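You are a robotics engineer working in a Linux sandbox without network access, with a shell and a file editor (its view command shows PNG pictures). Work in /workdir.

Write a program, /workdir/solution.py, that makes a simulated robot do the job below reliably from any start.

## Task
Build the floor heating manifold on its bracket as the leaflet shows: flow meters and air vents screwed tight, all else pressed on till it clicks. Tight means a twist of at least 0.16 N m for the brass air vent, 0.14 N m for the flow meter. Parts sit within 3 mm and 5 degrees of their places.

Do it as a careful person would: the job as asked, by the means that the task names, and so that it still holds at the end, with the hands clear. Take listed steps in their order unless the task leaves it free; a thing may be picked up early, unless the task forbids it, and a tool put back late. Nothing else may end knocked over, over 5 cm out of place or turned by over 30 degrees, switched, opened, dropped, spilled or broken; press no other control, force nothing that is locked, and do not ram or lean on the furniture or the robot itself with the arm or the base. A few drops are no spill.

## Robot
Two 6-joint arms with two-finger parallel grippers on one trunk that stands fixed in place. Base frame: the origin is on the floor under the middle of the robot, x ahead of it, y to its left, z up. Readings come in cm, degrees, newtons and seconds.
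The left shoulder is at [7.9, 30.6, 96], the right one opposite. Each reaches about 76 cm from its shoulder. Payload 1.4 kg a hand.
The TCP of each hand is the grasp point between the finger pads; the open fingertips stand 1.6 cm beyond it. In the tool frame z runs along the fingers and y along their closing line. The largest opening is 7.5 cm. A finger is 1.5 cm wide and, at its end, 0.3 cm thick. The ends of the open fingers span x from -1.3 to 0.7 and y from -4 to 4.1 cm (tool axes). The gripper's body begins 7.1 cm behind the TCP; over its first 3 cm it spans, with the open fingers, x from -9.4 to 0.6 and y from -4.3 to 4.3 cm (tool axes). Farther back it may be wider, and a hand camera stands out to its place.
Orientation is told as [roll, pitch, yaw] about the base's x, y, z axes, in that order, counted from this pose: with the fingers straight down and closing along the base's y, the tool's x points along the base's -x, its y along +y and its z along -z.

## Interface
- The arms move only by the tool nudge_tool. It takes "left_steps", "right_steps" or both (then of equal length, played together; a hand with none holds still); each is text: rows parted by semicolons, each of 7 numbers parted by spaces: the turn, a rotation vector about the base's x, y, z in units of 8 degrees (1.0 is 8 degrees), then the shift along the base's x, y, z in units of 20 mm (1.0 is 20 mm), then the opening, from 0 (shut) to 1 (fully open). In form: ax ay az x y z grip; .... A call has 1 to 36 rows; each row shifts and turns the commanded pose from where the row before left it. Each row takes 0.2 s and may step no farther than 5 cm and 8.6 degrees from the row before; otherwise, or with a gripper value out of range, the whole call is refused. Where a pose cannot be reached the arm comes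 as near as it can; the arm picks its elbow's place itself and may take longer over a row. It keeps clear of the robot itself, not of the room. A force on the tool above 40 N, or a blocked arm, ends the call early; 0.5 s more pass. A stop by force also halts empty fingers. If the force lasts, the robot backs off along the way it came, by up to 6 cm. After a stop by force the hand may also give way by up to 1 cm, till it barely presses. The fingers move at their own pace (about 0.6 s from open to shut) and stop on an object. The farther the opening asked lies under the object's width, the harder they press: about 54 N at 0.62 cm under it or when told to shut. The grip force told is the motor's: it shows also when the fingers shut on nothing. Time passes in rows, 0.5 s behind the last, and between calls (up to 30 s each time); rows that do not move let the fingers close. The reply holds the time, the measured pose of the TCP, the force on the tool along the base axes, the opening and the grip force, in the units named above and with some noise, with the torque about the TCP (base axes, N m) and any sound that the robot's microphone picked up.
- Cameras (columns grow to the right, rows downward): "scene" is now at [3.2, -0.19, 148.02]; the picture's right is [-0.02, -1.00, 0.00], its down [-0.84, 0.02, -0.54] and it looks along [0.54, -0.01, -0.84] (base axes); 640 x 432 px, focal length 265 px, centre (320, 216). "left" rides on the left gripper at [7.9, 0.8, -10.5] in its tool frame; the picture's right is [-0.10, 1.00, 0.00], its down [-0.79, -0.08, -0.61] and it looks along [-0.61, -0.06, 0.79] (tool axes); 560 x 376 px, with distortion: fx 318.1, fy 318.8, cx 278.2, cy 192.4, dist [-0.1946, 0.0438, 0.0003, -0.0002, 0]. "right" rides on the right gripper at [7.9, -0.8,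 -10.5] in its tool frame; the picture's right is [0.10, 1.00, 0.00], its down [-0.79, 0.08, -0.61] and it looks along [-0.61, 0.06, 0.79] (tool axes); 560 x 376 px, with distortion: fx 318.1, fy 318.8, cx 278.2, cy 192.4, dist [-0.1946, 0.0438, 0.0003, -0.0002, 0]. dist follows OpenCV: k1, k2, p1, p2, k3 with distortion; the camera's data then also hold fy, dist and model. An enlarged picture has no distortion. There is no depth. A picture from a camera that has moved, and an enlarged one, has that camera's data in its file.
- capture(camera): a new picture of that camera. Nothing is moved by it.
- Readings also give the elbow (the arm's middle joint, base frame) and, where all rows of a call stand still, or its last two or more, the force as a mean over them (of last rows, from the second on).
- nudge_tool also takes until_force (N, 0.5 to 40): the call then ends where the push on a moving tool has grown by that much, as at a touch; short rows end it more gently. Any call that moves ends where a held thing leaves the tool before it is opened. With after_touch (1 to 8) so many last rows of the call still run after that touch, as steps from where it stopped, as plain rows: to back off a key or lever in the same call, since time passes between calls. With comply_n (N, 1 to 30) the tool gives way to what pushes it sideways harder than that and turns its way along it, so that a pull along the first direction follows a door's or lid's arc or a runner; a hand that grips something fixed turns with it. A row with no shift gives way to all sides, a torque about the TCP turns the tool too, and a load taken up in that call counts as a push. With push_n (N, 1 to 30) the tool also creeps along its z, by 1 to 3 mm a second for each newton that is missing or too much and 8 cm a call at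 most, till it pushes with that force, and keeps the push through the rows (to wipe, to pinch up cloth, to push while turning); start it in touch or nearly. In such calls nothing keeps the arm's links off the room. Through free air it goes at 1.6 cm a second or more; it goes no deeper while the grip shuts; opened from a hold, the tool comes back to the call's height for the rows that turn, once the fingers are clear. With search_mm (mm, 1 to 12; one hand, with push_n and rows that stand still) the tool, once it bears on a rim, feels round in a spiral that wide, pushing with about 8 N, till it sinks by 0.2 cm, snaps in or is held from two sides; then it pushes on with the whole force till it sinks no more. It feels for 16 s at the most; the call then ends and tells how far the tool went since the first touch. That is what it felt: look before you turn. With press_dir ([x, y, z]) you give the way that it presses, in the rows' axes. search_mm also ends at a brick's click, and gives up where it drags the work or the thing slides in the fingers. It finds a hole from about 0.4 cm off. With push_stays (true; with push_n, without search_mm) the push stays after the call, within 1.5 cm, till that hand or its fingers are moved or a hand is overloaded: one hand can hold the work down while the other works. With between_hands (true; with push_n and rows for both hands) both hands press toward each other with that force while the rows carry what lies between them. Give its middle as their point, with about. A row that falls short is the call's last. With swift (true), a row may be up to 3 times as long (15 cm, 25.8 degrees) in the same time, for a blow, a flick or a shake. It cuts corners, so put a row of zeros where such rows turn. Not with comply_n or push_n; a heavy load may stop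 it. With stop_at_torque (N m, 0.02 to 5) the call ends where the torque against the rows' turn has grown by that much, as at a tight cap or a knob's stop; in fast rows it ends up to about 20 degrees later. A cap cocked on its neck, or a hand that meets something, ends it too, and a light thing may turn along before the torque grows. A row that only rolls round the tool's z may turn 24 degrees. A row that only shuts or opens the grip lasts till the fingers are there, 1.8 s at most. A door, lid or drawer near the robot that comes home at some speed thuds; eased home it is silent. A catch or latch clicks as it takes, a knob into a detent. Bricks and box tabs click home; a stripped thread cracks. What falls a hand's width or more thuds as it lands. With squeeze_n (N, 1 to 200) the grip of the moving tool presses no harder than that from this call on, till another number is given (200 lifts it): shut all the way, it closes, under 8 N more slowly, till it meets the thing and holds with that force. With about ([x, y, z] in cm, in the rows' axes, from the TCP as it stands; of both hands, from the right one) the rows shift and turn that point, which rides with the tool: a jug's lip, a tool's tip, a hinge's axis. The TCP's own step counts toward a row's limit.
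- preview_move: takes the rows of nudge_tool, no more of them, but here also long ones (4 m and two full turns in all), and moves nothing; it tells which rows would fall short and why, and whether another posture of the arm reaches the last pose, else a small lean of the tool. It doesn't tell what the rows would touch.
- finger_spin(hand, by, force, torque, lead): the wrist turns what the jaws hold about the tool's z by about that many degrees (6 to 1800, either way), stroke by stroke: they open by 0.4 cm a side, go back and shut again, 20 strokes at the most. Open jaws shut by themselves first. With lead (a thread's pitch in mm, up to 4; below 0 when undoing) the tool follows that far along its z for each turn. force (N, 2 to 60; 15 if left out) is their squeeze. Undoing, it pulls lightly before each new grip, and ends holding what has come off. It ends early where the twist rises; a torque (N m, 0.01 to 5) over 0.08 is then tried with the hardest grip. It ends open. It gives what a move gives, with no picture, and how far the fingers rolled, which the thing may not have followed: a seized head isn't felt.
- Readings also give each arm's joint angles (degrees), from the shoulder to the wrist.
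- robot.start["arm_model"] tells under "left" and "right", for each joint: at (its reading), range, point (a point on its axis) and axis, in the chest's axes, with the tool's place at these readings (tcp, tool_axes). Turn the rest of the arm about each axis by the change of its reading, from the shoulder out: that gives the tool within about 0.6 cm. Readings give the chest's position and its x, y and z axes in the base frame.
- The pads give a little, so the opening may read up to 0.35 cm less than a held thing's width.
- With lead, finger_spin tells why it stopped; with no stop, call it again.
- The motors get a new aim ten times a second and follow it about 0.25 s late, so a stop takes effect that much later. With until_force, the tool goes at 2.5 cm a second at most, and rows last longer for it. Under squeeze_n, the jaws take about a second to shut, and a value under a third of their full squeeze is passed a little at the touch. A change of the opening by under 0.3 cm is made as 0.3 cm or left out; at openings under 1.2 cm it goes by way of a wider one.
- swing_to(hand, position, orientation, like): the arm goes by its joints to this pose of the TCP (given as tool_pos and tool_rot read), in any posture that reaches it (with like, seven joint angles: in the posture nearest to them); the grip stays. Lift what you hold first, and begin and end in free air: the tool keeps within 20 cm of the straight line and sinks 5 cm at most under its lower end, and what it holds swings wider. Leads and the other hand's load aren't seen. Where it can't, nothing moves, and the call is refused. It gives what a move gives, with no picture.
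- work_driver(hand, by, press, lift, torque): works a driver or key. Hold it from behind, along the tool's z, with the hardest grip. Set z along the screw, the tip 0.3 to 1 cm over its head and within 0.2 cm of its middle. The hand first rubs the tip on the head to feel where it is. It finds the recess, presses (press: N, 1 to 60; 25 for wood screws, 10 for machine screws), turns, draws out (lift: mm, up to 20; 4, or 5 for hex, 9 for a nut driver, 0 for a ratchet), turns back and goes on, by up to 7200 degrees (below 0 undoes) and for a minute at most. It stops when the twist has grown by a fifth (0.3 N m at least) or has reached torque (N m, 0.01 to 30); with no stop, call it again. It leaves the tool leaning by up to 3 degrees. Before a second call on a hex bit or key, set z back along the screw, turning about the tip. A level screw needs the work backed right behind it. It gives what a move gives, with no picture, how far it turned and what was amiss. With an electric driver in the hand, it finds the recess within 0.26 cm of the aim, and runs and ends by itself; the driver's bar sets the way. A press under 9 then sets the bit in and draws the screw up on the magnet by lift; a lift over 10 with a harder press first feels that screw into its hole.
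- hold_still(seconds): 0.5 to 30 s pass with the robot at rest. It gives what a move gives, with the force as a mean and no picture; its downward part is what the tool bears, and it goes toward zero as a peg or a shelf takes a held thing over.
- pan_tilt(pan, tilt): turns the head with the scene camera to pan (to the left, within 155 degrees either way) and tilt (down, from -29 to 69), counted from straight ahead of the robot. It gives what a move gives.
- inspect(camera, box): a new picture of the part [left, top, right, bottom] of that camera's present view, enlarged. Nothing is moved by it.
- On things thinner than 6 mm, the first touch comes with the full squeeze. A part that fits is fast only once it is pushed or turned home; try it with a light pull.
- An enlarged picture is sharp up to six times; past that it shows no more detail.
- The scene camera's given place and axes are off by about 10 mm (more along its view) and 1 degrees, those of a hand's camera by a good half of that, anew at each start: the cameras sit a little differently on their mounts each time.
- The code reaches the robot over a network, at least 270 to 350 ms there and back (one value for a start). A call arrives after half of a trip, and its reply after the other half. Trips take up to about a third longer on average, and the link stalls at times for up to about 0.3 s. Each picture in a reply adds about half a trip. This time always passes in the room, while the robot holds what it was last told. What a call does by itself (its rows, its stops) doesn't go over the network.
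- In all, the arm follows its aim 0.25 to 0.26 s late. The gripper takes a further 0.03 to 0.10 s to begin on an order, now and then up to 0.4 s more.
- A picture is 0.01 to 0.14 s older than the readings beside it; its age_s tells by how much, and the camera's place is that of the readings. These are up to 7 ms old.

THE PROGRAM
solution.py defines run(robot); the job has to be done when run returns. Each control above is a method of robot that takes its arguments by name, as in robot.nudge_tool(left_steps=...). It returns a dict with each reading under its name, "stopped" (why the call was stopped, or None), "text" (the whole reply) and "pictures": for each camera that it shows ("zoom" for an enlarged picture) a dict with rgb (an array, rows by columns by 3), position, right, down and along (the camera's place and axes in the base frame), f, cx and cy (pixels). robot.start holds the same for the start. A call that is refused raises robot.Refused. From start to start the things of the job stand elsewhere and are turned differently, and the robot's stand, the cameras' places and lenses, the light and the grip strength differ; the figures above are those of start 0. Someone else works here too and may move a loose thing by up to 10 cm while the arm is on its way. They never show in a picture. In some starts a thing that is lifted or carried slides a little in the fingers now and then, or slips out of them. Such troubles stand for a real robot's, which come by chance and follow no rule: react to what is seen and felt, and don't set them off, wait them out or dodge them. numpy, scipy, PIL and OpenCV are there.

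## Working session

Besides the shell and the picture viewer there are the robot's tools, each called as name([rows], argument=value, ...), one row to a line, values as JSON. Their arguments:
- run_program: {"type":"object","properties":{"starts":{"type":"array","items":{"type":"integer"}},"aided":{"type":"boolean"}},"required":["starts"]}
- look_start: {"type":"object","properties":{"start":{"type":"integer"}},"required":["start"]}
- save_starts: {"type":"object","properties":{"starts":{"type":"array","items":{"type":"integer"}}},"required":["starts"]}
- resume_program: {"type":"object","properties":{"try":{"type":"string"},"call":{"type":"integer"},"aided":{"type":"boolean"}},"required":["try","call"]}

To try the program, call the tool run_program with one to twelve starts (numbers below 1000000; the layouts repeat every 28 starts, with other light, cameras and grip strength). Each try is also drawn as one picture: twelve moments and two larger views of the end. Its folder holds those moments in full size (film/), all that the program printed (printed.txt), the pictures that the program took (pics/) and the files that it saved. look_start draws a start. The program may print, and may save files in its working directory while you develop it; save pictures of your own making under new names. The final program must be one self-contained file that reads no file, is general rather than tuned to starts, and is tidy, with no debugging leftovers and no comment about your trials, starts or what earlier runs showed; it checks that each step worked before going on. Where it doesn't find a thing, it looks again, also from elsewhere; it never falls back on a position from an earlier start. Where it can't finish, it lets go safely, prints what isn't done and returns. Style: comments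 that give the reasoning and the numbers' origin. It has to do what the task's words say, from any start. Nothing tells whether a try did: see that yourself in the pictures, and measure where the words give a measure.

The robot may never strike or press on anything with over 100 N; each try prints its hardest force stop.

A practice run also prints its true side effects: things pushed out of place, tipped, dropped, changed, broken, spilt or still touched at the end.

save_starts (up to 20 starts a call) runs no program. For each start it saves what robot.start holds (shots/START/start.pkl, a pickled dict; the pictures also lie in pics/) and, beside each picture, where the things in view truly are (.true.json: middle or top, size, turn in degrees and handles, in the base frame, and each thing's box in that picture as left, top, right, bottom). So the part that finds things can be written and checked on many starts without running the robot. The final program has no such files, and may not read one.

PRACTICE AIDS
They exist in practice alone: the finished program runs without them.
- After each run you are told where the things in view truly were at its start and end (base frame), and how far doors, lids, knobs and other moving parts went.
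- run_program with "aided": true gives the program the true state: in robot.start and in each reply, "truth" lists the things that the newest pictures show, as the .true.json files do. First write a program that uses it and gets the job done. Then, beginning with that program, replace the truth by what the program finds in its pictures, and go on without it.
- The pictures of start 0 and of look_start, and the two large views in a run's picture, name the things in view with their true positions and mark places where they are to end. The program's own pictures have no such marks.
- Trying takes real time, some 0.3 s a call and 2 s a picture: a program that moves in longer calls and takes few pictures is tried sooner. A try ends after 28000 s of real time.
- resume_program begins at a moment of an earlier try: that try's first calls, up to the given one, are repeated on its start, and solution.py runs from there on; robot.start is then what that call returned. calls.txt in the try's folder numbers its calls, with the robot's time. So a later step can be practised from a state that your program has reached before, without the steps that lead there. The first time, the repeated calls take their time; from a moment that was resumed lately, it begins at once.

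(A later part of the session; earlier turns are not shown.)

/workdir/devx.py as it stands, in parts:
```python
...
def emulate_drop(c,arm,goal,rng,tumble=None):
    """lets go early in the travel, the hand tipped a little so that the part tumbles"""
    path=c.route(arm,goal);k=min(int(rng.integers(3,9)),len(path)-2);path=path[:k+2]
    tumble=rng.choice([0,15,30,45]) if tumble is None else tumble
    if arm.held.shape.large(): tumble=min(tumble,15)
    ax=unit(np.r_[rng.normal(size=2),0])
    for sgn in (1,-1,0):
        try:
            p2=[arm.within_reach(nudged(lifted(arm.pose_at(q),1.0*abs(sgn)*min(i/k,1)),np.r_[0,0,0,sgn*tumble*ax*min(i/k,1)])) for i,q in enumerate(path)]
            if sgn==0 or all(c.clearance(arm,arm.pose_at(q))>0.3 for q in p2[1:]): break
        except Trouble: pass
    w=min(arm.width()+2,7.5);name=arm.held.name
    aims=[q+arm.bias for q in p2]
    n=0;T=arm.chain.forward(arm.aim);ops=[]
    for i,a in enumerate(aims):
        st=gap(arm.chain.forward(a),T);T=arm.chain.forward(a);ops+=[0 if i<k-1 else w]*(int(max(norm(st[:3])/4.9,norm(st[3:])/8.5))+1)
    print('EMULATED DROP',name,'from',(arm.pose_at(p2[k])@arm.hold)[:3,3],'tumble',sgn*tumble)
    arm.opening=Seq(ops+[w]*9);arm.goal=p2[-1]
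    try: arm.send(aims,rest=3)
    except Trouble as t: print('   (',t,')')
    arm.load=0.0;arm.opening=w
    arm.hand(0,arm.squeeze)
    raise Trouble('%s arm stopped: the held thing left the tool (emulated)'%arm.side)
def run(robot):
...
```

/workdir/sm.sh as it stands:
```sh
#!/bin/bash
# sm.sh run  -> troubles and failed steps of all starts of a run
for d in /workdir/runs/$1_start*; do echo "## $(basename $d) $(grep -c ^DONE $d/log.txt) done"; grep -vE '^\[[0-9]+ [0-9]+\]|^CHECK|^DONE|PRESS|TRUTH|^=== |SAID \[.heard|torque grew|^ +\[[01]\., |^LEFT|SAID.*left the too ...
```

run_program(starts=[2,4,7,8,15,16], aided=true)

```text
start 2: the program ran to its end; ended at 691 s after 206 calls; force stops 0; side effects: none; picture: runs/032_start2/film.png
truly, at the start (base frame, cm): red flow bar middle [48.6, 31.2, 78.3], turned -3.0 degrees; blue return bar middle [48.2, 23.2, 78.3], turned -3.0 degrees; flow meter middle [67.2, -21.6, 78.6], turned -91.0 degrees; flow meter middle [67.1, -27.6, 78.6], turned -91.0 degrees; flow meter middle [67.0, -33.6, 78.6], turned -91.0 degrees; red locking collar middle [42.3, 12.3, 74.9], turned -120.0 degrees; red locking collar middle [43.1, 4.8, 74.9], turned -106.0 degrees; red locking collar middle [42.4, -11.0, 74.9], turned -99.0 degrees; brass air vent middle [61.2, -21.5, 78.3], turned -91.0 degrees; brass air vent middle [61.0, -33.5, 78.3], turned -91.0 degrees; white valve head middle [45.7, -22.6, 76.7], turned -112.0 degrees; white valve head middle [45.4, -29.5, 76.7], turned -112.0 degrees; white valve head middle [42.9, -38.0, 76.7], turned -79.0 degrees; red thermometer middle [54.7, -21.4, 75.8], turned -91.0 degrees; blue thermometer middle [54.5, -33.4, 75.8], turned -91.0 degrees;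 bar rest middle [49.1, 27.2, 75.3], turned -93.0 degrees
truly, at the end (base frame, cm): red flow bar middle [48.6, 31.2, 78.3], turned -2.0 degrees; blue return bar middle [49.3, 17.5, 77.3], turned 31.0 degrees; flow meter middle [67.2, -21.6, 78.6], turned -91.0 degrees; flow meter middle [67.1, -27.6, 78.6], turned -91.0 degrees; flow meter middle [67.0, -33.6, 78.6], turned -91.0 degrees; red locking collar middle [45.9, 5.8, 74.9], turned -126.0 degrees; red locking collar middle [41.6, 3.5, 74.9], turned -122.0 degrees; red locking collar middle [42.4, -11.0, 74.9], turned -99.0 degrees; brass air vent middle [61.2, -21.5, 78.3], turned -91.0 degrees; brass air vent middle [61.0, -33.5, 78.3], turned -91.0 degrees; white valve head middle [45.7, -22.6, 76.7], turned -112.0 degrees; white valve head middle [45.4, -29.5, 76.7], turned -112.0 degrees; white valve head middle [42.9, -38.0, 76.7], turned -79.0 degrees; red thermometer middle [54.7, -21.4, 75.8], turned -91.0 degrees; blue thermometer middle [54.5, -33.4, 75.8], turned -91.0 degrees; bar rest middle [49.1, 27.2, 75.3], turned -93.0 degrees
END 690.4

start 4: the program ran to its end; ended at 1706 s after 725 calls; force stops 1, the hardest at 46 N; side effects: none; picture: runs/032_start4/film.png
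truly, at the start (base frame, cm): red flow bar middle [48.6, 28.8, 78.3], turned 6.0 degrees; blue return bar middle [49.4, 20.8, 78.3], turned 6.0 degrees; flow meter middle [67.7, -27.3, 78.6], turned -90.0 degrees; flow meter middle [67.7, -33.3, 78.6], turned -90.0 degrees; flow meter middle [67.7, -39.3, 78.6], turned -90.0 degrees; red locking collar middle [42.6, 9.0, 74.9], turned -102.0 degrees; red locking collar middle [43.3, 0.9, 74.9], turned -68.0 degrees; red locking collar middle [43.5, -10.5, 74.9], turned -61.0 degrees; brass air vent middle [61.7, -27.3, 78.3], turned -90.0 degrees; brass air vent middle [61.7, -39.3, 78.3], turned -90.0 degrees; white valve head middle [45.4, -21.1, 76.7], turned -65.0 degrees; white valve head middle [42.7, -28.9, 76.7], turned -96.0 degrees; white valve head middle [46.1, -35.6, 76.7], turned -102.0 degrees; red thermometer middle [55.2, -27.2, 75.8], turned -90.0 degrees; blue thermometer middle [55.2, -39.2, 75.8], turned -90.0 degrees; bar rest middle [49.7, 24.9, 75.3], turned -84.0 degrees
truly, at the end (base frame, cm): red flow bar middle [62.5, -0.8, 84.3], turned -90.0 degrees; blue return bar middle [52.5, -0.7, 80.3], turned -90.0 degrees; flow meter middle [67.7, -27.3, 78.6], turned -90.0 degrees; flow meter middle [66.0, -29.7, 77.4], turned 88.0 degrees; flow meter middle [67.7, -39.3, 78.6], turned -90.0 degrees; red locking collar middle [62.5, 4.0, 87.9], turned -100.0 degrees; red locking collar middle [43.3, 0.9, 74.9], turned -68.0 degrees; red locking collar middle [43.5, -10.5, 74.9], turned -61.0 degrees; brass air vent middle [61.7, -27.3, 78.3], turned -90.0 degrees; brass air vent middle [62.5, -13.3, 88.7], turned 162.0 degrees; white valve head middle [52.5, 3.9, 84.9], turned -101.0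 degrees; white valve head middle [52.5, -1.5, 84.9], turned -70.0 degrees; red thermometer middle [62.5, 10.3, 87.5], turned -85.0 degrees; blue thermometer middle [52.5, 10.3, 83.5], turned 32.0 degrees; bar rest middle [49.7, 24.9, 75.3], turned -84.0 degrees; manifold leaflet middle [82.5, 20.7, 87.3], turned -82.0 degrees
END 1705.1

start 7: the program ran to its end; ended at 574 s after 195 calls; force stops 0; side effects: none; picture: runs/032_start7/film.png
truly, at the start (base frame, cm): red flow bar middle [48.5, 21.2, 78.3], turned 4.0 degrees; blue return bar middle [49.0, 13.2, 78.3], turned 4.0 degrees; flow meter middle [66.2, -32.8, 78.6], turned -105.0 degrees; flow meter middle [64.6, -38.6, 78.6], turned -105.0 degrees; flow meter middle [63.1, -44.4, 78.6], turned -105.0 degrees; red locking collar middle [46.2, 1.0, 74.9], turned -59.0 degrees; red locking collar middle [45.6, -7.5, 74.9], turned -102.0 degrees; red locking collar middle [39.5, -3.9, 74.9], turned -86.0 degrees; brass air vent middle [60.4, -31.3, 78.3], turned -105.0 degrees; brass air vent middle [57.3, -42.9, 78.3], turned -105.0 degrees; white valve head middle [43.1, -20.9, 76.7], turned -116.0 degrees; white valve head middle [41.1, -33.7, 76.7], turned -73.0 degrees; white valve head middle [42.4, -40.9, 76.7], turned -87.0 degrees; red thermometer middle [54.1, -29.7, 75.8], turned -105.0 degrees; blue thermometer middle [51.0, -41.3, 75.8], turned -105.0 degrees; bar rest middle [49.5, 17.3, 75.3], turned -86.0 degrees
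truly, at the end (base frame, cm): red flow bar middle [47.5, 26.0, 77.0], turned -2.0 degrees; blue return bar middle [52.5, -5.7, 80.3], turned -90.0 degrees; flow meter middle [66.2, -32.8, 78.6], turned -105.0 degrees; flow meter middle [64.6, -38.6, 78.6], turned -105.0 degrees; flow meter middle [63.1, -44.4, 78.6], turned -105.0 degrees; red locking collar middle [46.2, 1.0, 74.9], turned -59.0 degrees; red locking collar middle [45.6, -7.5, 74.9], turned -102.0 degrees; red locking collar middle [39.5, -3.9, 74.9], turned -86.0 degrees; brass air vent middle [60.4, -31.3, 78.3], turned -105.0 degrees; brass air vent middle [57.3, -42.9, 78.3], turned -105.0 degrees; white valve head middle [43.1, -20.9, 76.7], turned -116.0 degrees; white valve head middle [41.1, -33.7, 76.7], turned -73.0 degrees; white valve head middle [42.4, -40.9, 76.7], turned -87.0 degrees; red thermometer middle [54.1, -29.7, 75.8], turned -105.0 degrees; blue thermometer middle [51.0, -41.3, 75.8], turned -105.0 degrees; bar rest middle [49.3, 17.3, 75.3], turned -86.0 degrees
END 573.7

start 8: the program ran to its end; ended at 364 s after 113 calls; force stops 0; side effects: none; picture: runs/032_start8/film.png
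truly, at the start (base frame, cm): red flow bar middle [49.7, 32.8, 78.3], turned 1.0 degrees; blue return bar middle [49.8, 24.8, 78.3], turned 1.0 degrees; flow meter middle [66.3, -24.1, 78.6], turned -96.0 degrees; flow meter middle [65.7, -30.1, 78.6], turned -96.0 degrees; flow meter middle [65.1, -36.1, 78.6], turned -96.0 degrees; red locking collar middle [40.2, 5.5, 74.9], turned -72.0 degrees; red locking collar middle [43.1, -0.6, 74.9], turned -80.0 degrees; red locking collar middle [41.8, -8.6, 74.9], turned -77.0 degrees; brass air vent middle [60.3, -23.5, 78.3], turned -96.0 degrees; brass air vent middle [59.2, -35.5, 78.3], turned -96.0 degrees; white valve head middle [45.3, -19.6, 76.7], turned -119.0 degrees; white valve head middle [42.7, -27.4, 76.7], turned -80.0 degrees; white valve head middle [41.6, -36.7, 76.7], turned -65.0 degrees; red thermometer middle [53.9, -22.9, 75.8], turned -96.0 degrees; blue thermometer middle [52.7, -34.9, 75.8], turned -96.0 degrees; drilled parts block middle [59.5, -29.5, 75.1], turned -96.0 degrees
truly, at the end (base frame, cm): red flow bar middle [49.7, 33.1, 78.3], turned -2.0 degrees; blue return bar middle [49.2, 24.4, 78.2], turned -20.0 degrees; flow meter middle [66.3, -24.1, 78.6], turned -96.0 degrees; flow meter middle [65.7, -30.1, 78.6], turned -96.0 degrees; flow meter middle [65.1, -36.1, 78.6], turned -96.0 degrees; red locking collar middle [40.2, 5.5, 74.9], turned -72.0 degrees; red locking collar middle [43.1, -0.6, 74.9], turned -80.0 degrees; red locking collar middle [41.8, -8.6, 74.9], turned -77.0 degrees; brass air vent middle [60.3, -23.5, 78.3], turned -96.0 degrees; brass air vent middle [59.2, -35.5, 78.3], turned -96.0 degrees; white valve head middle [45.3, -19.6, 76.7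], turned -119.0 degrees; white valve head middle [42.7, -27.4, 76.7], turned -80.0 degrees; white valve head middle [41.6, -36.7, 76.7], turned -65.0 degrees; red thermometer middle [53.9, -22.9, 75.8], turned -96.0 degrees; blue thermometer middle [52.7, -34.9, 75.8], turned -96.0 degrees; bar rest middle [50.5, 28.8, 75.3], turned -89.0 degrees
END 363.6

start 15: the program ran to its end; ended at 608 s after 173 calls; force stops 0; side effects: none; picture: runs/032_start15/film.png
truly, at the start (base frame, cm): red flow bar middle [52.2, 30.7, 78.3], turned -5.0 degrees; blue return bar middle [51.5, 22.8, 78.3], turned -5.0 degrees; flow meter middle [64.9, -29.6, 78.6], turned -97.0 degrees; flow meter middle [64.2, -35.6, 78.6], turned -97.0 degrees; flow meter middle [63.5, -41.5, 78.6], turned -97.0 degrees; red locking collar middle [42.0, 7.5, 74.9], turned -73.0 degrees; red locking collar middle [45.9, 0.3, 74.9], turned -85.0 degrees; red locking collar middle [42.2, -8.1, 74.9], turned -93.0 degrees; brass air vent middle [58.9, -28.9, 78.3], turned -97.0 degrees; brass air vent middle [57.5, -40.8, 78.3], turned -97.0 degrees; white valve head middle [53.1, -20.3, 76.7], turned -58.0 degrees; white valve head middle [40.8, -27.6, 76.7], turned -107.0 degrees; white valve head middle [43.6, -35.9, 76.7], turned -77.0 degrees; red thermometer middle [52.5, -28.2, 75.8], turned -97.0 degrees; blue thermometer middle [51.1, -40.1, 75.8], turned -97.0 degrees; bar rest middle [52.6, 26.7, 75.3], turned -95.0 degrees
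truly, at the end (base frame, cm): red flow bar middle [52.2, 30.8, 78.3], turned -5.0 degrees; blue return bar middle [51.4, 20.5, 78.2], turned -24.0 degrees; flow meter middle [64.9, -29.6, 78.6], turned -97.0 degrees; flow meter middle [64.2, -35.6, 78.6], turned -97.0 degrees; flow meter middle [63.5, -41.5, 78.6], turned -97.0 degrees; red locking collar middle [42.0, 7.5, 74.9], turned -73.0 degrees; red locking collar middle [45.9, 0.3, 74.9], turned -85.0 degrees; red locking collar middle [42.2, -8.1, 74.9], turned -93.0 degrees; brass air vent middle [58.9, -28.9, 78.3], turned -97.0 degrees; brass air vent middle [57.5, -40.8, 78.3], turned -97.0 degrees; white valve head middle [53.1, -20.3, 76.7], turned -58.0 degrees; white valve head middle [40.8, -27.6, 76.7], turned -107.0 degrees; white valve head middle [43.6, -35.9, 76.7], turned -77.0 degrees; red thermometer middle [52.5, -28.2, 75.8], turned -97.0 degrees; blue thermometer middle [51.1, -40.1, 75.8], turned -97.0 degrees; bar rest middle [52.6, 26.7, 75.3], turned -94.0 degrees
END 608.1

start 16: the program ran to its end; ended at 3329 s after 1122 calls; force stops 3, the hardest at 40 N; side effects: heat collar on the floor; heat head on the floor; heat head on the floor; picture: runs/032_start16/film.png
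truly, at the start (base frame, cm): red flow bar middle [53.8, 36.1, 78.3], turned 10.0 degrees; blue return bar middle [55.1, 28.2, 78.3], turned 10.0 degrees; flow meter middle [66.5, -24.9, 78.6], turned -101.0 degrees; flow meter middle [65.4, -30.8, 78.6], turned -101.0 degrees; flow meter middle [64.3, -36.7, 78.6], turned -101.0 degrees; red locking collar middle [43.8, 7.3, 74.9], turned -94.0 degrees; red locking collar middle [44.2, -2.6, 74.9], turned -64.0 degrees; red locking collar middle [40.7, -9.8, 74.9], turned -65.0 degrees; brass air vent middle [60.6, -23.7, 78.3], turned -101.0 degrees; brass air vent middle [58.4, -35.5, 78.3], turned -101.0 degrees; white valve head middle [42.4, -20.2, 76.7], turned -108.0 degrees; white valve head middle [41.6, -29.8, 76.7], turned -70.0 degrees; white valve head middle [42.1, -36.0, 76.7], turned -89.0 degrees; red thermometer middle [54.3, -22.5, 75.8], turned -101.0 degrees; blue thermometer middle [52.0, -34.3, 75.8], turned -101.0 degrees; drilled parts block middle [59.3, -29.6, 75.1], turned -101.0 degrees
truly, at the end (base frame, cm): red flow bar middle [62.5, -0.8, 84.3], turned -90.0 degrees; blue return bar middle [52.5, -0.7, 80.3], turned -90.0 degrees; flow meter middle [66.0, -25.1, 78.6], turned -98.0 degrees; flow meter middle [63.5, -37.0, 78.6], turned -115.0 degrees; red locking collar middle [44.2, -2.6, 74.9], turned -64.0 degrees; red locking collar middle [40.7, -9.8, 74.9], turned -65.0 degrees; brass air vent middle [60.2, -24.0, 78.3], turned -101.0 degrees; brass air vent middle [62.6, -13.3, 88.7], turned -109.0 degrees; white valve head middle [42.1, -19.0, 76.7], turned -116.0 degrees; red thermometer middle [62.4, 10.3, 87.5], turned 167.0 degrees; blue thermometer middle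 [52.5, 10.3, 83.5], turned -65.0 degrees; bar rest middle [55.2, 32.2, 75.3], turned -80.0 degrees; manifold leaflet middle [83.9, 21.4, 87.3], turned -91.0 degrees; drilled parts block middle [58.7, -29.8, 75.1], turned -101.0 degrees
END 3328.7
```

```bash
cd /workdir; ./sm.sh 032 150 | sed -E 's/ arm stopped: the held thing left the tool \(emulated\)/ EMU/' | grep -v "^   (" | grep -v EMU | head -120
```

```text
## 032_start15 0 done
blue bar, front rail: the blue bar has left the fingers
      6 blue bar, front rail: no blue bar is in sight
blue bar, front rail: no hand can bring the blue bar to its place
FAILED 0 blue bar 567 s [51.4, 20.5] t113 z74.2
END 608.1
## 032_start16 5 done
flow meter, left socket: the flow meter has left the fingers
      7 flow meter, left socket: no hand can bring the flow meter to its place
FAILED 2 flow meter 374 s [66.0, -25.1] t0 z75.4
air vent, red bar: the air vent has left the fingers
   [249] SAID ['stopped in row 3 (right hand): the force on the tool passed its limit at 40 N (the readings are from after the stop)']
air vent, red bar: right arm stopped in row 3 (right hand): the force on the tool passed its limit at 40 N (the readings are from after the stop)
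   [251] SAID ['stopped in row 4 (right hand): the force on the tool passed its limit at 40 N (the readings are from after the stop)']
   [253] SAID ['stopped in row 2 (right hand): the force on the tool passed its limit at 40 N (the readings are from after the stop)']
collar, left meter: the collar has left the fingers
      7 collar, left meter: no collar is in sight
FAILED 7 collar 242 s [44.2, -2.6] t0 z74.0
valve head, left boss: the valve head has left the fingers
      2 valve head, left boss: no valve head is in sight
valve head, left boss: no hand can bring the valve head to its place
      3 valve head, left boss: no valve head is in sight
valve head, left boss: the valve head is not where it was
FAILED 10 valve head 984 s [42.1, -19.0] t0 z74.0
valve head, middle boss: the valve head has left the fingers
valve head, middle boss: no valve head is in sight
valve head, middle boss: no hand can bring the valve head to its place
valve head, middle boss: no valve head is in sight
      2 valve head, middle boss: no hand can bring the valve head to its place
valve head, middle boss: no valve head is in sight
valve head, middle boss: no hand can bring the valve head to its place
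FAILED 11 valve head 868 s [42.1, -19.0] t0 z74.0
red thermometer, red bar: the red thermometer has left the fingers
blue thermometer, blue bar: the blue thermometer has left the fingers
END 3328.7
## 032_start2 0 done
blue bar, front rail: the blue bar has left the fingers
blue bar, front rail: no hand can bring the blue bar to its place
blue bar, front rail: no blue bar is in sight
      3 blue bar, front rail: the blue bar is not where it was
blue bar, front rail: no blue bar is in sight
blue bar, front rail: the blue bar is not where it was
FAILED 0 blue bar 651 s [49.3, 17.5] t86 z73.8
END 690.4
## 032_start4 8 done
blue bar, front rail: the blue bar has left the fingers
red bar, rear rail: the red bar has left the fingers
flow meter, left socket: the flow meter has left the fingers
      7 flow meter, left socket: no hand can bring the flow meter to its place
FAILED 2 flow meter 368 s [67.7, -27.3] t0 z75.4
air vent, red bar: the air vent has left the fingers
collar, left meter: the collar has left the fingers
valve head, left boss: the valve head has left the fingers
   [474] SAID ['stopped in row 15 (right hand): the force on the tool passed its limit at 46 N (the readings are from after the stop)']
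valve head, left boss: right arm stopped in row 15 (right hand): the force on the tool passed its limit at 46 N (the readings are from after the stop)
valve head, middle boss: the valve head has left the fingers
red thermometer, red bar: the red thermometer has left the fingers
blue thermometer, blue bar: the blue thermometer has left the fingers
blue thermometer, blue bar: right arm cannot reach [ 54.3 -39.8  79.3]
END 1705.1
## 032_start7 1 done
red bar, rear rail: the red bar has left the fingers
red bar, rear rail: no hand can bring the red bar to its place
      6 red bar, rear rail: no red bar is in sight
FAILED 1 red bar 449 s [47.5, 26.0] t90 z73.4
END 573.7
## 032_start8 0 done
blue bar, front rail: the blue bar has left the fingers
blue bar, front rail: no blue bar is in sight
blue bar, front rail: no hand can bring the blue bar to its place
blue bar, front rail: the blue bar is not where it was
      4 blue bar, front rail: no hand can bring the blue bar to its place
FAILED 0 blue bar 316 s [49.2, 24.4] t90 z76.4
END 363.6
```

```bash
cd /workdir; ls; wc -l src/*.py; ls runs 2>/dev/null | tail -20
```

```text
__pycache__
c1.py
c2.py
c3.py
c4.py
c5.py
c6.py
c7.py
cal.py
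dev.py
devarm.py
devx.py
ed.py
exp.py
gl.py
he.py
kin.py
last.sh
lib.py
mk.sh
montage.py
mv.py
ov.py
pics
pk.py
runs
sec.sh
shots
sm.sh
solution.py
src
start0
t1.py
t10.py
t11.py
t12.py
t13.py
t14.py
t15.py
t16.py
t2.py
t20.py
t21.py
t22.py
t3.py
t4.py
t5.py
t6.py
t7.py
t8.py
t9.py
tmp
util.py
    85 src/00_base.py
   145 src/10_shape.py
   211 src/20_view.py
   159 src/25_models.py
   176 src/28_find.py
    61 src/30_chain.py
   205 src/40_arm.py
   128 src/45_plan.py
   145 src/50_cell.py
   185 src/55_survey.py
   328 src/60_fitter.py
   208 src/70_job.py
  2036 total
028_start17
028_start3
028_start7
028_start9
030_start11
030_start13
031_start0
031_start1
031_start11
031_start13
031_start15
031_start16
031_start3
031_start6
032_start15
032_start16
032_start2
032_start4
032_start7
032_start8
```

```bash
cd /workdir; cat src/00_base.py src/10_shape.py src/20_view.py
```

```text
from collections import namedtuple
from contextlib import suppress
from functools import cache
from itertools import product

import cv2
import numpy as np
from scipy.spatial import ConvexHull, cKDTree
from scipy.spatial.transform import Rotation

UP = np.array([0.0, 0.0, 1.0])
FINGERS_DOWN = np.diag([-1.0, 1.0, -1.0])       # the tool's axes at roll = pitch = yaw = 0


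# ---------------------------------------------------------------- poses (4 x 4, cm and degrees)

def rot(vector):
    """The rotation by a rotation vector in degrees."""
    return cv2.Rodrigues(np.radians(np.asarray(vector, float)))[0]


def rotvec(R):
    return np.degrees(Rotation.from_matrix(R).as_rotvec())


def pose(position=(0, 0, 0), R=None):
    T = np.eye(4)
    T[:3, 3] = position
    if R is not None:
        T[:3, :3] = R
    return T


def flat(position, yaw=0.0):
    return pose(position, rot([0, 0, yaw]))


def inv(T):
    return pose(-T[:3, :3].T @ T[:3, 3], T[:3, :3].T)


def carry(T, points):
    return np.asarray(points, float) @ T[:3, :3].T + T[:3, 3]


def nudged(T, step, about=None):
    """T turned by step[3:] about a point (its own origin if none is given) and shifted by step[:3]."""
    about = T[:3, 3] if about is None else np.asarray(about, float)
    R = rot(step[3:])
    return pose(about - R @ about + step[:3], R) @ T


def lifted(T, height):
    return pose(height * UP) @ T


def gap(goal, T):
    """The step for nudged() that takes T to goal."""
    return np.r_[goal[:3, 3] - T[:3, 3], rotvec(goal[:3, :3] @ T[:3, :3].T)]


def norm(v):
    return float(np.linalg.norm(v))


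def unit(v):
    return np.asarray(v, float) / np.linalg.norm(v, axis=-1, keepdims=True)


def yaw_of(T):
    return float(np.degrees(np.arctan2(T[1, 0], T[0, 0])))


def lean_of(T):
    return float(np.degrees(np.arccos(np.clip(T[2, 2], -1, 1))))


def wrap(angle):
    return (angle + 180.0) % 360.0 - 180.0


def attitude(azimuth, tilt):
    """Tool axes with a level closing line, the fingers raised by tilt from straight down toward azimuth."""
    return rot([0, 0, azimuth]) @ rot([0, -tilt, 0]) @ FINGERS_DOWN


# ---------------------------------------------------------------- shapes: visible edges and solid bodies

class Shape:
    """Edges and coloured spots to look for in pictures, and convex solids that hide them and block the hand."""

    def __init__(self):
        self.lines, self.rings, self.cones, self.rods = [], [], [], []
        self.solids, self.corners, self.spots = [], [], {}
        self.slab = False                       # its first solid is a slab on which other things may lie

    def solid(self, corners):
        corners = np.asarray(corners, float)
        self.corners.append(corners)
        self.solids.append(np.unique(ConvexHull(corners).equations.round(7), axis=0))

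    def outline(self, corners, closed=True):
        corners = np.asarray(corners, float)
        ends = np.roll(corners, -1, axis=0)
        self.lines += list(zip(corners, ends))[:len(corners) - (not closed)]

    def box(self, xs, ys, zs, edges='top sides bottom'):
        level = [[(xs[i], ys[j], z) for i, j in ((0, 0), (0, 1), (1, 1), (1, 0))] for z in zs]
        self.solid(level[0] + level[1])
        if 'bottom' in edges:
            self.outline(level[0])
        if 'top' in edges:
            self.outline(level[1])
        if 'sides' in edges:
            self.lines += [(np.array(a, float), np.array(b, float)) for a, b in zip(*level)]

    def beam(self, size, radius, ys):
        """A square beam along y that stands on z = 0, with its long edges rounded."""
        inner, section = size / 2 - radius, []
        for quarter, (x, z) in enumerate(((1, 1), (-1, 1), (-1, -1), (1, -1))):
            self.rods.append((x * inner, size / 2 + z * inner, radius, ys))
            section += [(x * inner + radius * np.cos(a), size / 2 + z * inner + radius * np.sin(a))
                        for a in (quarter + np.arange(4) / 3) * np.pi / 2]
        self.solid([(x, y, z) for x, z in section for y in ys])

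    def ring(self, radius, z, at=(0, 0)):
        self.rings.append((at[0], at[1], z, radius))

    def paint(self, colour, point, normal=UP):
        self.spots.setdefault(colour, []).append(np.r_[point, normal])

    def paint_round(self, colour, radius, z, normal, at=(0, 0)):
        """Spots all round; normal is given as (outward, upward)."""
        for a in np.arange(12) * np.pi / 6:
            out = np.array([np.cos(a), np.sin(a), 0])
            self.paint(colour, np.r_[at, z] + radius * out, normal[0] * out + normal[1] * UP)

    def lathe(self, profile, at=(0, 0), rings=None):
        """A turned body from (radius, z) pairs; rings names the pairs that show as edges (all if None)."""
        turn = np.arange(20) * np.pi / 10
        out = np.c_[np.cos(turn), np.sin(turn)]
        for i, (r, z) in enumerate(profile):
            if rings is None or i in rings:
                self.ring(r, z, at)
        for (r0, z0), (r1, z1) in zip(profile, profile[1:]):
            if z1 > z0:
                self.cones.append((at[0], at[1], z0, r0, z1, r1))
                self.solid([(*(at + r * way), z) for r, z in ((r0, z0), (r1, z1)) for way in out])
                if r0 != r1:                    # upright planes round a chamfer keep distance() true beside it
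                    self.solids[-1] = np.vstack([self.solids[-1], np.c_[out, 0 * turn, -out @ at - max(r0, r1)]])

    def edges(self, eye, step):
        """Points along all edges as seen from eye, with their tangents and the number of their curve."""
        lines, curves = list(self.lines), []
        for x, y, z0, r0, z1, r1 in self.cones:
            slope = (r1 - r0) / (z1 - z0)
            cosine = (r0 + slope * (eye[2] - z0)) / max(np.hypot(eye[0] - x, eye[1] - y), 1e-6)
            if abs(cosine) < 1 and z1 - z0 > 0.25:
                for side in (-1, 1):
                    a = np.arctan2(eye[1] - y, eye[0] - x) + side * np.arccos(cosine)
                    lines.append([np.array([x + r * np.cos(a), y + r * np.sin(a), z])
                                  for r, z in ((r0, z0), (r1, z1))])
        for (x, z, r, ys), side in product(self.rods, (-1, 1)):
            a = np.arctan2(eye[2] - z, eye[0] - x) + side * np.arccos(r / max(np.hypot(eye[0] - x, eye[2] - z), r))
            lines.append([np.array([x + r * np.cos(a), y, z + r * np.sin(a)]) for y in ys])
        for a, b in lines:
            n = max(2, int(norm(b - a) / step))
            share = (np.arange(n)[:, None] + 0.5) / n
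            curves.append((a + share * (b - a), np.tile(unit(b - a), (n, 1))))
        for x, y, z, r in self.rings:
            n = max(10, int(2 * np.pi * r / step))
            a = np.arctan2(y - eye[1], x - eye[0]) + (np.arange(n) + 0.5) * 2 * np.pi / n
            curves.append((np.c_[x + r * np.cos(a), y + r * np.sin(a), np.full(n, z)],
                           np.c_[-np.sin(a), np.cos(a), np.zeros(n)]))
        return (np.vstack([c[0] for c in curves]), np.vstack([c[1] for c in curves]),
                np.concatenate([np.full(len(c[0]), i) for i, c in enumerate(curves)]))

    def hides(self, points, eye, grow=-0.02):
        """Which points lie behind a solid, seen from eye (all in this shape's frame)."""
        hidden = np.zeros(len(points), bool)
        rays = eye - points
        lengths = np.einsum('ij,ij->i', rays, rays)
        for planes, corners in zip(self.solids, self.corners):
            middle = corners.mean(0)
            share = np.clip(np.einsum('ij,ij->i', middle - points, rays) / lengths, 0, 1)
            reach = np.linalg.norm(corners - middle, axis=1).max() + 2 * abs(grow)
            near = ~hidden & (np.linalg.norm(points + share[:, None] * rays - middle, axis=1) < reach)
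            if near.any():
                outside = points[near] @ planes[:, :3].T + planes[:, 3] - grow
                rate = rays[near] @ planes[:, :3].T
                cut = -outside / np.where(np.abs(rate) < 1e-9, 1e-9, rate)
                enter = np.where(rate <= -1e-9, cut, 0).max(1)
                leave = np.where(rate > -1e-9, cut, 1).min(1)
                hidden[near] = leave > enter
        return hidden

    @cache
    def bounds(self):
        points = np.vstack(self.corners)
        return points.min(0), points.max(0)

    def middle(self, T=np.eye(4)):
        return carry(T, np.mean(self.bounds(), axis=0))

    def size(self):
        return np.ptp(self.bounds(), axis=0).max()

    def large(self):
        return self.size() > 10

    def colour(self):
        return next(iter(self.spots))

    def heart(self):
        """The middle of its main colour."""
        return np.mean(self.spots[self.colour()], axis=0)[:3]

    @cache
    def hull(self):
        """Points on the solids, a centimetre or less apart along their outer edges."""
        points = np.vstack(self.corners)
        outer = points[ConvexHull(points).vertices]
        if not self.large():
            return outer
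        return np.vstack([np.linspace(p, p * [1, 0, 1], 16) for p in outer] + [points[::3]])

    def distance(self, points):
        """About how far each point lies outside the solids (negative within)."""
        return np.min([(points @ planes[:, :3].T + planes[:, 3]).max(1) for planes in self.solids], axis=0)


# ---------------------------------------------------------------- pictures, and fitting shapes to them

class View:
    """One picture with its lens; read is the camera's pose as the robot tells it."""

    def __init__(self, picture):
        self.rgb = np.asarray(picture['rgb'])
        self.height, self.width = self.rgb.shape[:2]
        axes = np.array([picture['right'], picture['down'], picture['along']], float).T
        self.read = pose(picture['position'], Rotation.from_matrix(axes).as_matrix())
        self.focal = np.array([picture['f'], picture.get('fy', picture['f'])], float)
        # The told centre counts from the picture's corner, pixel indices from the first pixel's middle.
        self.centre = np.array([picture['cx'], picture['cy']], float) - 0.5
        self.dist = np.array(picture['dist'], float) if 'dist' in picture else None
        self.smooth = cv2.GaussianBlur(self.rgb.astype(np.float32), (0, 0), 0.8)

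    def project(self, points):
        """Pixels of points given in the camera's frame."""
        xy = points[..., :2] / np.maximum(points[..., 2:], 0.1)
        if self.dist is not None:
            k1, k2, p1, p2, k3 = self.dist
            x, y = xy[..., 0], xy[..., 1]
            r2 = x * x + y * y
            k = 1 + r2 * (k1 + r2 * (k2 + r2 * k3))
            xy = np.stack([x * k + 2 * p1 * x * y + p2 * (r2 + 2 * x * x),
                           y * k + p1 * (r2 + 2 * y * y) + 2 * p2 * x * y], -1)
        return xy * self.focal + self.centre

    def rays(self, pixels):
        """Directions in the camera's frame through these pixels."""
        xy = (np.asarray(pixels, float).reshape(-1, 2) - self.centre) / self.focal
        if self.dist is not None:
            xy = cv2.undistortPoints(xy[:, None], np.eye(3), self.dist)[:, 0]
        return np.c_[xy, np.ones(len(xy))]

    def box_round(self, point, width):
        """The part of the picture that is about so many cm wide round a point in the camera's frame."""
        whole = np.array([self.width, self.height])
        size = whole * min(width * self.focal[0] / point[2] / self.width, 1)
        corner = np.clip(self.project(point) - size / 2, 0, whole - size)
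        return [int(v) for v in (*corner, *(corner + size))]

    def grain(self, blur):
        """At each pixel the direction of the edge there (cosine and sine of twice its angle), faded where weak."""
        image = cv2.GaussianBlur(self.smooth, (0, 0), blur)
        level = image.mean(2, keepdims=True) + 25
        gx, gy = (cv2.Sobel(image, cv2.CV_32F, *d, scale=0.125) / level for d in ((1, 0), (0, 1)))
        power = (gx * gx + gy * gy).sum(2) + (0.06 / blur) ** 2
        return np.dstack([(gx * gx - gy * gy).sum(2) / power, 2 * (gx * gy).sum(2) / power]).astype(np.float32)

    def inside(self, pixels, margin=2):
        return np.all((pixels > margin) & (pixels < np.array([self.width, self.height]) - 1 - margin), axis=-1)

    def sample(self, image, pixels):
        pixels = np.asarray(pixels, np.float32)
        return cv2.remap(image, pixels[..., 0], pixels[..., 1], cv2.INTER_LINEAR,
                         borderMode=cv2.BORDER_REPLICATE)


class Trace:
    """The edge points of one shape that a view can see."""

    def __init__(self, view, shape, in_camera, covers=(), spacing=4.0):
        """in_camera is the shape's pose in the camera's frame; covers holds (shape, such a pose, margin)."""
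        self.view = view
        eye = inv(in_camera)[:3, 3]
        middle = np.vstack(shape.corners).mean(0)
        points, tangents, curve = shape.edges(eye, spacing * norm(eye - middle) / view.focal[0])
        seen = carry(in_camera, points)
        keep = (seen[:, 2] > 2) & view.inside(view.project(seen), 3)
        keep[keep] = ~shape.hides(points[keep], eye)
        for cover, cover_pose, margin in covers:
            back = inv(cover_pose)
            keep[keep] = ~cover.hides(carry(back, seen[keep]), back[:3, 3], margin)
        self.points, self.tangents, self.curve = points[keep], tangents[keep], curve[keep]
        # Where edges crowd together, as on circles seen from the side, they share one vote.
        pixels = self.pixels(in_camera)
        self.votes = 1 / cKDTree(pixels).query_ball_point(pixels, 0.7 * spacing, return_length=True)

    def __len__(self):
        return len(self.points)

    def pixels(self, in_camera):
        return self.view.project(carry(in_camera, self.points))

    def normals(self, in_camera):
        along = self.view.project(carry(in_camera, self.points + 0.01 * self.tangents)) - self.pixels(in_camera)
        return unit(along[:, ::-1] * [1, -1] + 1e-12)

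    def snap(self, in_camera, reach):
        """For each point the nearest clear edge across its curve: pixel, normal and a weight from 0 to 1."""
        pixels, normals = self.pixels(in_camera), self.normals(in_camera)
        offsets = np.arange(-reach - 1.5, reach + 1.6, 0.5)
        across = pixels[:, None] + offsets[None, :, None] * normals[:, None]
        along = normals[:, None, ::-1] * [1, -1]
        colour = sum(self.view.sample(self.view.smooth, across + s * along) for s in (-1.3, 0, 1.3)) / 3
        # Neighbours on one curve share their evidence, which lifts faint edges out of the grain.
        shared = colour.copy()
        close = (np.diff(self.curve) == 0) & (np.linalg.norm(np.diff(pixels, axis=0), axis=1) < 8)
        both = np.r_[False, close] & np.r_[close, False]
        shared[both] = (np.roll(colour, 1, 0)[both] + 2 * colour[both] + np.roll(colour, -1, 0)[both]) / 4
        # Contrast relative to brightness, so that dark and bright edges count alike.
        slope = (shared[:, 2:] - shared[:, :-2]) / (shared[:, 1:-1].mean(2, keepdims=True) + 25)
        strength = np.linalg.norm(slope, axis=2)
        offsets = offsets[2:-2]
        left, middle, right = strength[:, :-2], strength[:, 1:-1], strength[:, 2:]
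        merit = np.where((middle >= left) & (middle > right), middle / (middle + 0.08), 0)
        best = np.argmax(merit * np.exp(-0.7 * (offsets / reach) ** 2), axis=1)
        rows = np.arange(len(best))
        a, b, c = left[rows, best], middle[rows, best], right[rows, best]
        shift = offsets[best] + 0.5 * np.clip(0.5 * (a - c) / np.minimum(a - 2 * b + c, -1e-9), -0.5, 0.5)
        weight = np.where(merit[rows, best] > 0, b * b / (b * b + 0.035 ** 2), 0)
        return pixels + shift[:, None] * normals, normals, weight


class Sight:
    """A shape expected in a view; place(x) gives its pose in the camera's frame for the unknowns x."""

    def __init__(self, view, shape, place, covers=()):
        self.view, self.shape, self.place, self.covers = view, shape, place, covers

    def trace(self, x, spacing=4.0):
        covers = self.covers(x) if callable(self.covers) else self.covers
        return Trace(self.view, self.shape, self.place(x), covers, spacing)

    def slopes(self, trace, x, sigma):
        """The trace's pixels, and how they move for one sigma of each unknown."""
        pixels = trace.pixels(self.place(x))
        moved = [trace.pixels(self.place(x + 1e-3 * step)) for step in np.diag(sigma)]
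        return pixels, (np.stack(moved, -1) - pixels[..., None]) / 1e-3


class Fit:
    """The unknowns x (zero give or take sigma) that lay the sights' edges on those of the pictures."""

    def __init__(self, sights, sigma, search=True):
        self.sights, self.sigma = sights, np.asarray(sigma, float)
        starts, reach = self.search() if search else ([np.zeros(len(sigma))], 5.0)
        tried = [self.refine(x, [reach, 0.7 * reach, 0.5 * reach]) for x in starts] if len(starts) > 1 else []
        x = max(tried, key=lambda t: t[1] - 0.004 * norm(t[0] / self.sigma) ** 2)[0] if tried else starts[0]
        reaches = [r for r in (reach, 0.7 * reach) if r > 4 and not tried] + [4, 3, 2.5, 2, 2]
        self.x, self.support, self.count, self.cov = self.refine(x, reaches)

    def search(self, span=2.6, budget=40000):
        """Scores a grid over the prior, finest where the edges move most; gives its best distinct peaks."""
        zero = np.zeros(len(self.sigma))
        traces = [(sight, sight.trace(zero)) for sight in self.sights]
        thin = max(1, sum(trace.votes.sum() for _, trace in traces) / 160)
        terms = []
        for sight, trace in traces:
            if len(trace):
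                pixels, slopes = sight.slopes(trace, zero, self.sigma)
                some = np.unique(np.cumsum(trace.votes) // thin, return_index=True)[1]
                terms.append((sight.view, pixels[some], slopes[some], trace.normals(sight.place(zero))[some]))
        if not terms:
            return [zero], 5.0
        across = np.vstack([np.einsum('ni,nik->nk', normals, slopes) for _, _, slopes, normals in terms])
        power, axes = np.linalg.eigh(across.T @ across / len(across))
        swing, pitch = np.sqrt(np.maximum(power, 1e-9)), 1.5
        while np.prod(2 * np.floor(span * swing / pitch + 0.5) + 1) > budget:
            pitch *= 1.1
        ticks = [np.arange(-n, n + 1) * pitch / s for s, n in zip(swing, np.floor(span * swing / pitch + 0.5))]
        grid = np.stack(np.meshgrid(*ticks, indexing='ij'), -1).reshape(-1, len(swing))
        grid = grid[np.linalg.norm(grid, axis=1) < span + 1.0]
        units = (grid @ axes.T).astype(np.float32)
        score = np.zeros(len(grid))
        for view, pixels, slopes, normals in terms:
            field = view.grain(max(1.0, 0.8 * pitch))
            nx, ny = normals.T
            along = np.c_[nx * nx - ny * ny, 2 * nx * ny].astype(np.float32).ravel()
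            for i in range(0, len(grid), 8000):
                at = (units[i:i + 8000] @ slopes.reshape(-1, len(swing)).T.astype(np.float32)
                      + pixels.ravel().astype(np.float32)).reshape(-1, len(pixels), 2)
                score[i:i + 8000] += cv2.remap(field, at, None, cv2.INTER_NEAREST).reshape(len(at), -1) @ along
        score = score / len(across) - 0.003 * (grid ** 2).sum(1)
        starts, best = [], score.max()
        while len(starts) < 4 and score.max() >= best - 0.3 * abs(best):
            k = np.argmax(score)
            starts.append(units[k] * self.sigma)
            score[np.linalg.norm((grid - grid[k]) * swing, axis=1) < 2.2 * pitch] = -np.inf
        return starts, max(5.0, 2.2 * pitch)

    def refine(self, x, reaches):
        """Gauss-Newton on snapped edges; also gives the share of the edges found, their number and x's covariance."""
        x = np.array(x, float)
        for turn, reach in enumerate(reaches):
            if turn % 3 == 0:
                traces = [(sight, sight.trace(x)) for sight in self.sights]
            rows, misses, weights, votes, noise = [np.zeros((0, len(x)))], [[]], [[]], [[]], [[]]
            for sight, trace in traces:
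                if len(trace):
                    in_camera = sight.place(x)
                    found, normals, weight = trace.snap(in_camera, reach)
                    pixels, slopes = sight.slopes(trace, x, self.sigma)
                    rows.append(np.einsum('ni,nik->nk', normals, slopes))
                    misses.append(np.einsum('ni,ni->n', normals, found - pixels))
                    weights.append(weight * trace.votes)
                    votes.append(trace.votes)
                    # The models are good to about 0.3 mm, which is more pixels the closer the view.
                    noise.append(np.hypot(0.8, 0.03 * sight.view.focal[0] / carry(in_camera, trace.points)[:, 2]))
            rows, misses, weights, votes, noise = np.vstack(rows), *map(np.concatenate, (misses, weights, votes, noise))
            step = np.zeros(len(x))
            for _ in range(3):
                trust = weights / (1 + ((misses - rows @ step) / (0.5 * reach)) ** 2) ** 2 / noise ** 2
                information = rows.T @ (rows * trust[:, None]) + np.eye(len(x))
                step = np.linalg.solve(information, rows.T @ (trust * misses) - x / self.sigma)
            x = x + step * self.sigma
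        hits = weights * np.exp(-0.5 * ((misses - rows @ step) / np.maximum(1.0, 0.4 * noise)) ** 2)
        return x, hits.sum() / max(votes.sum(), 1), len(hits), np.linalg.inv(information) * np.outer(self.sigma, self.sigma)
```

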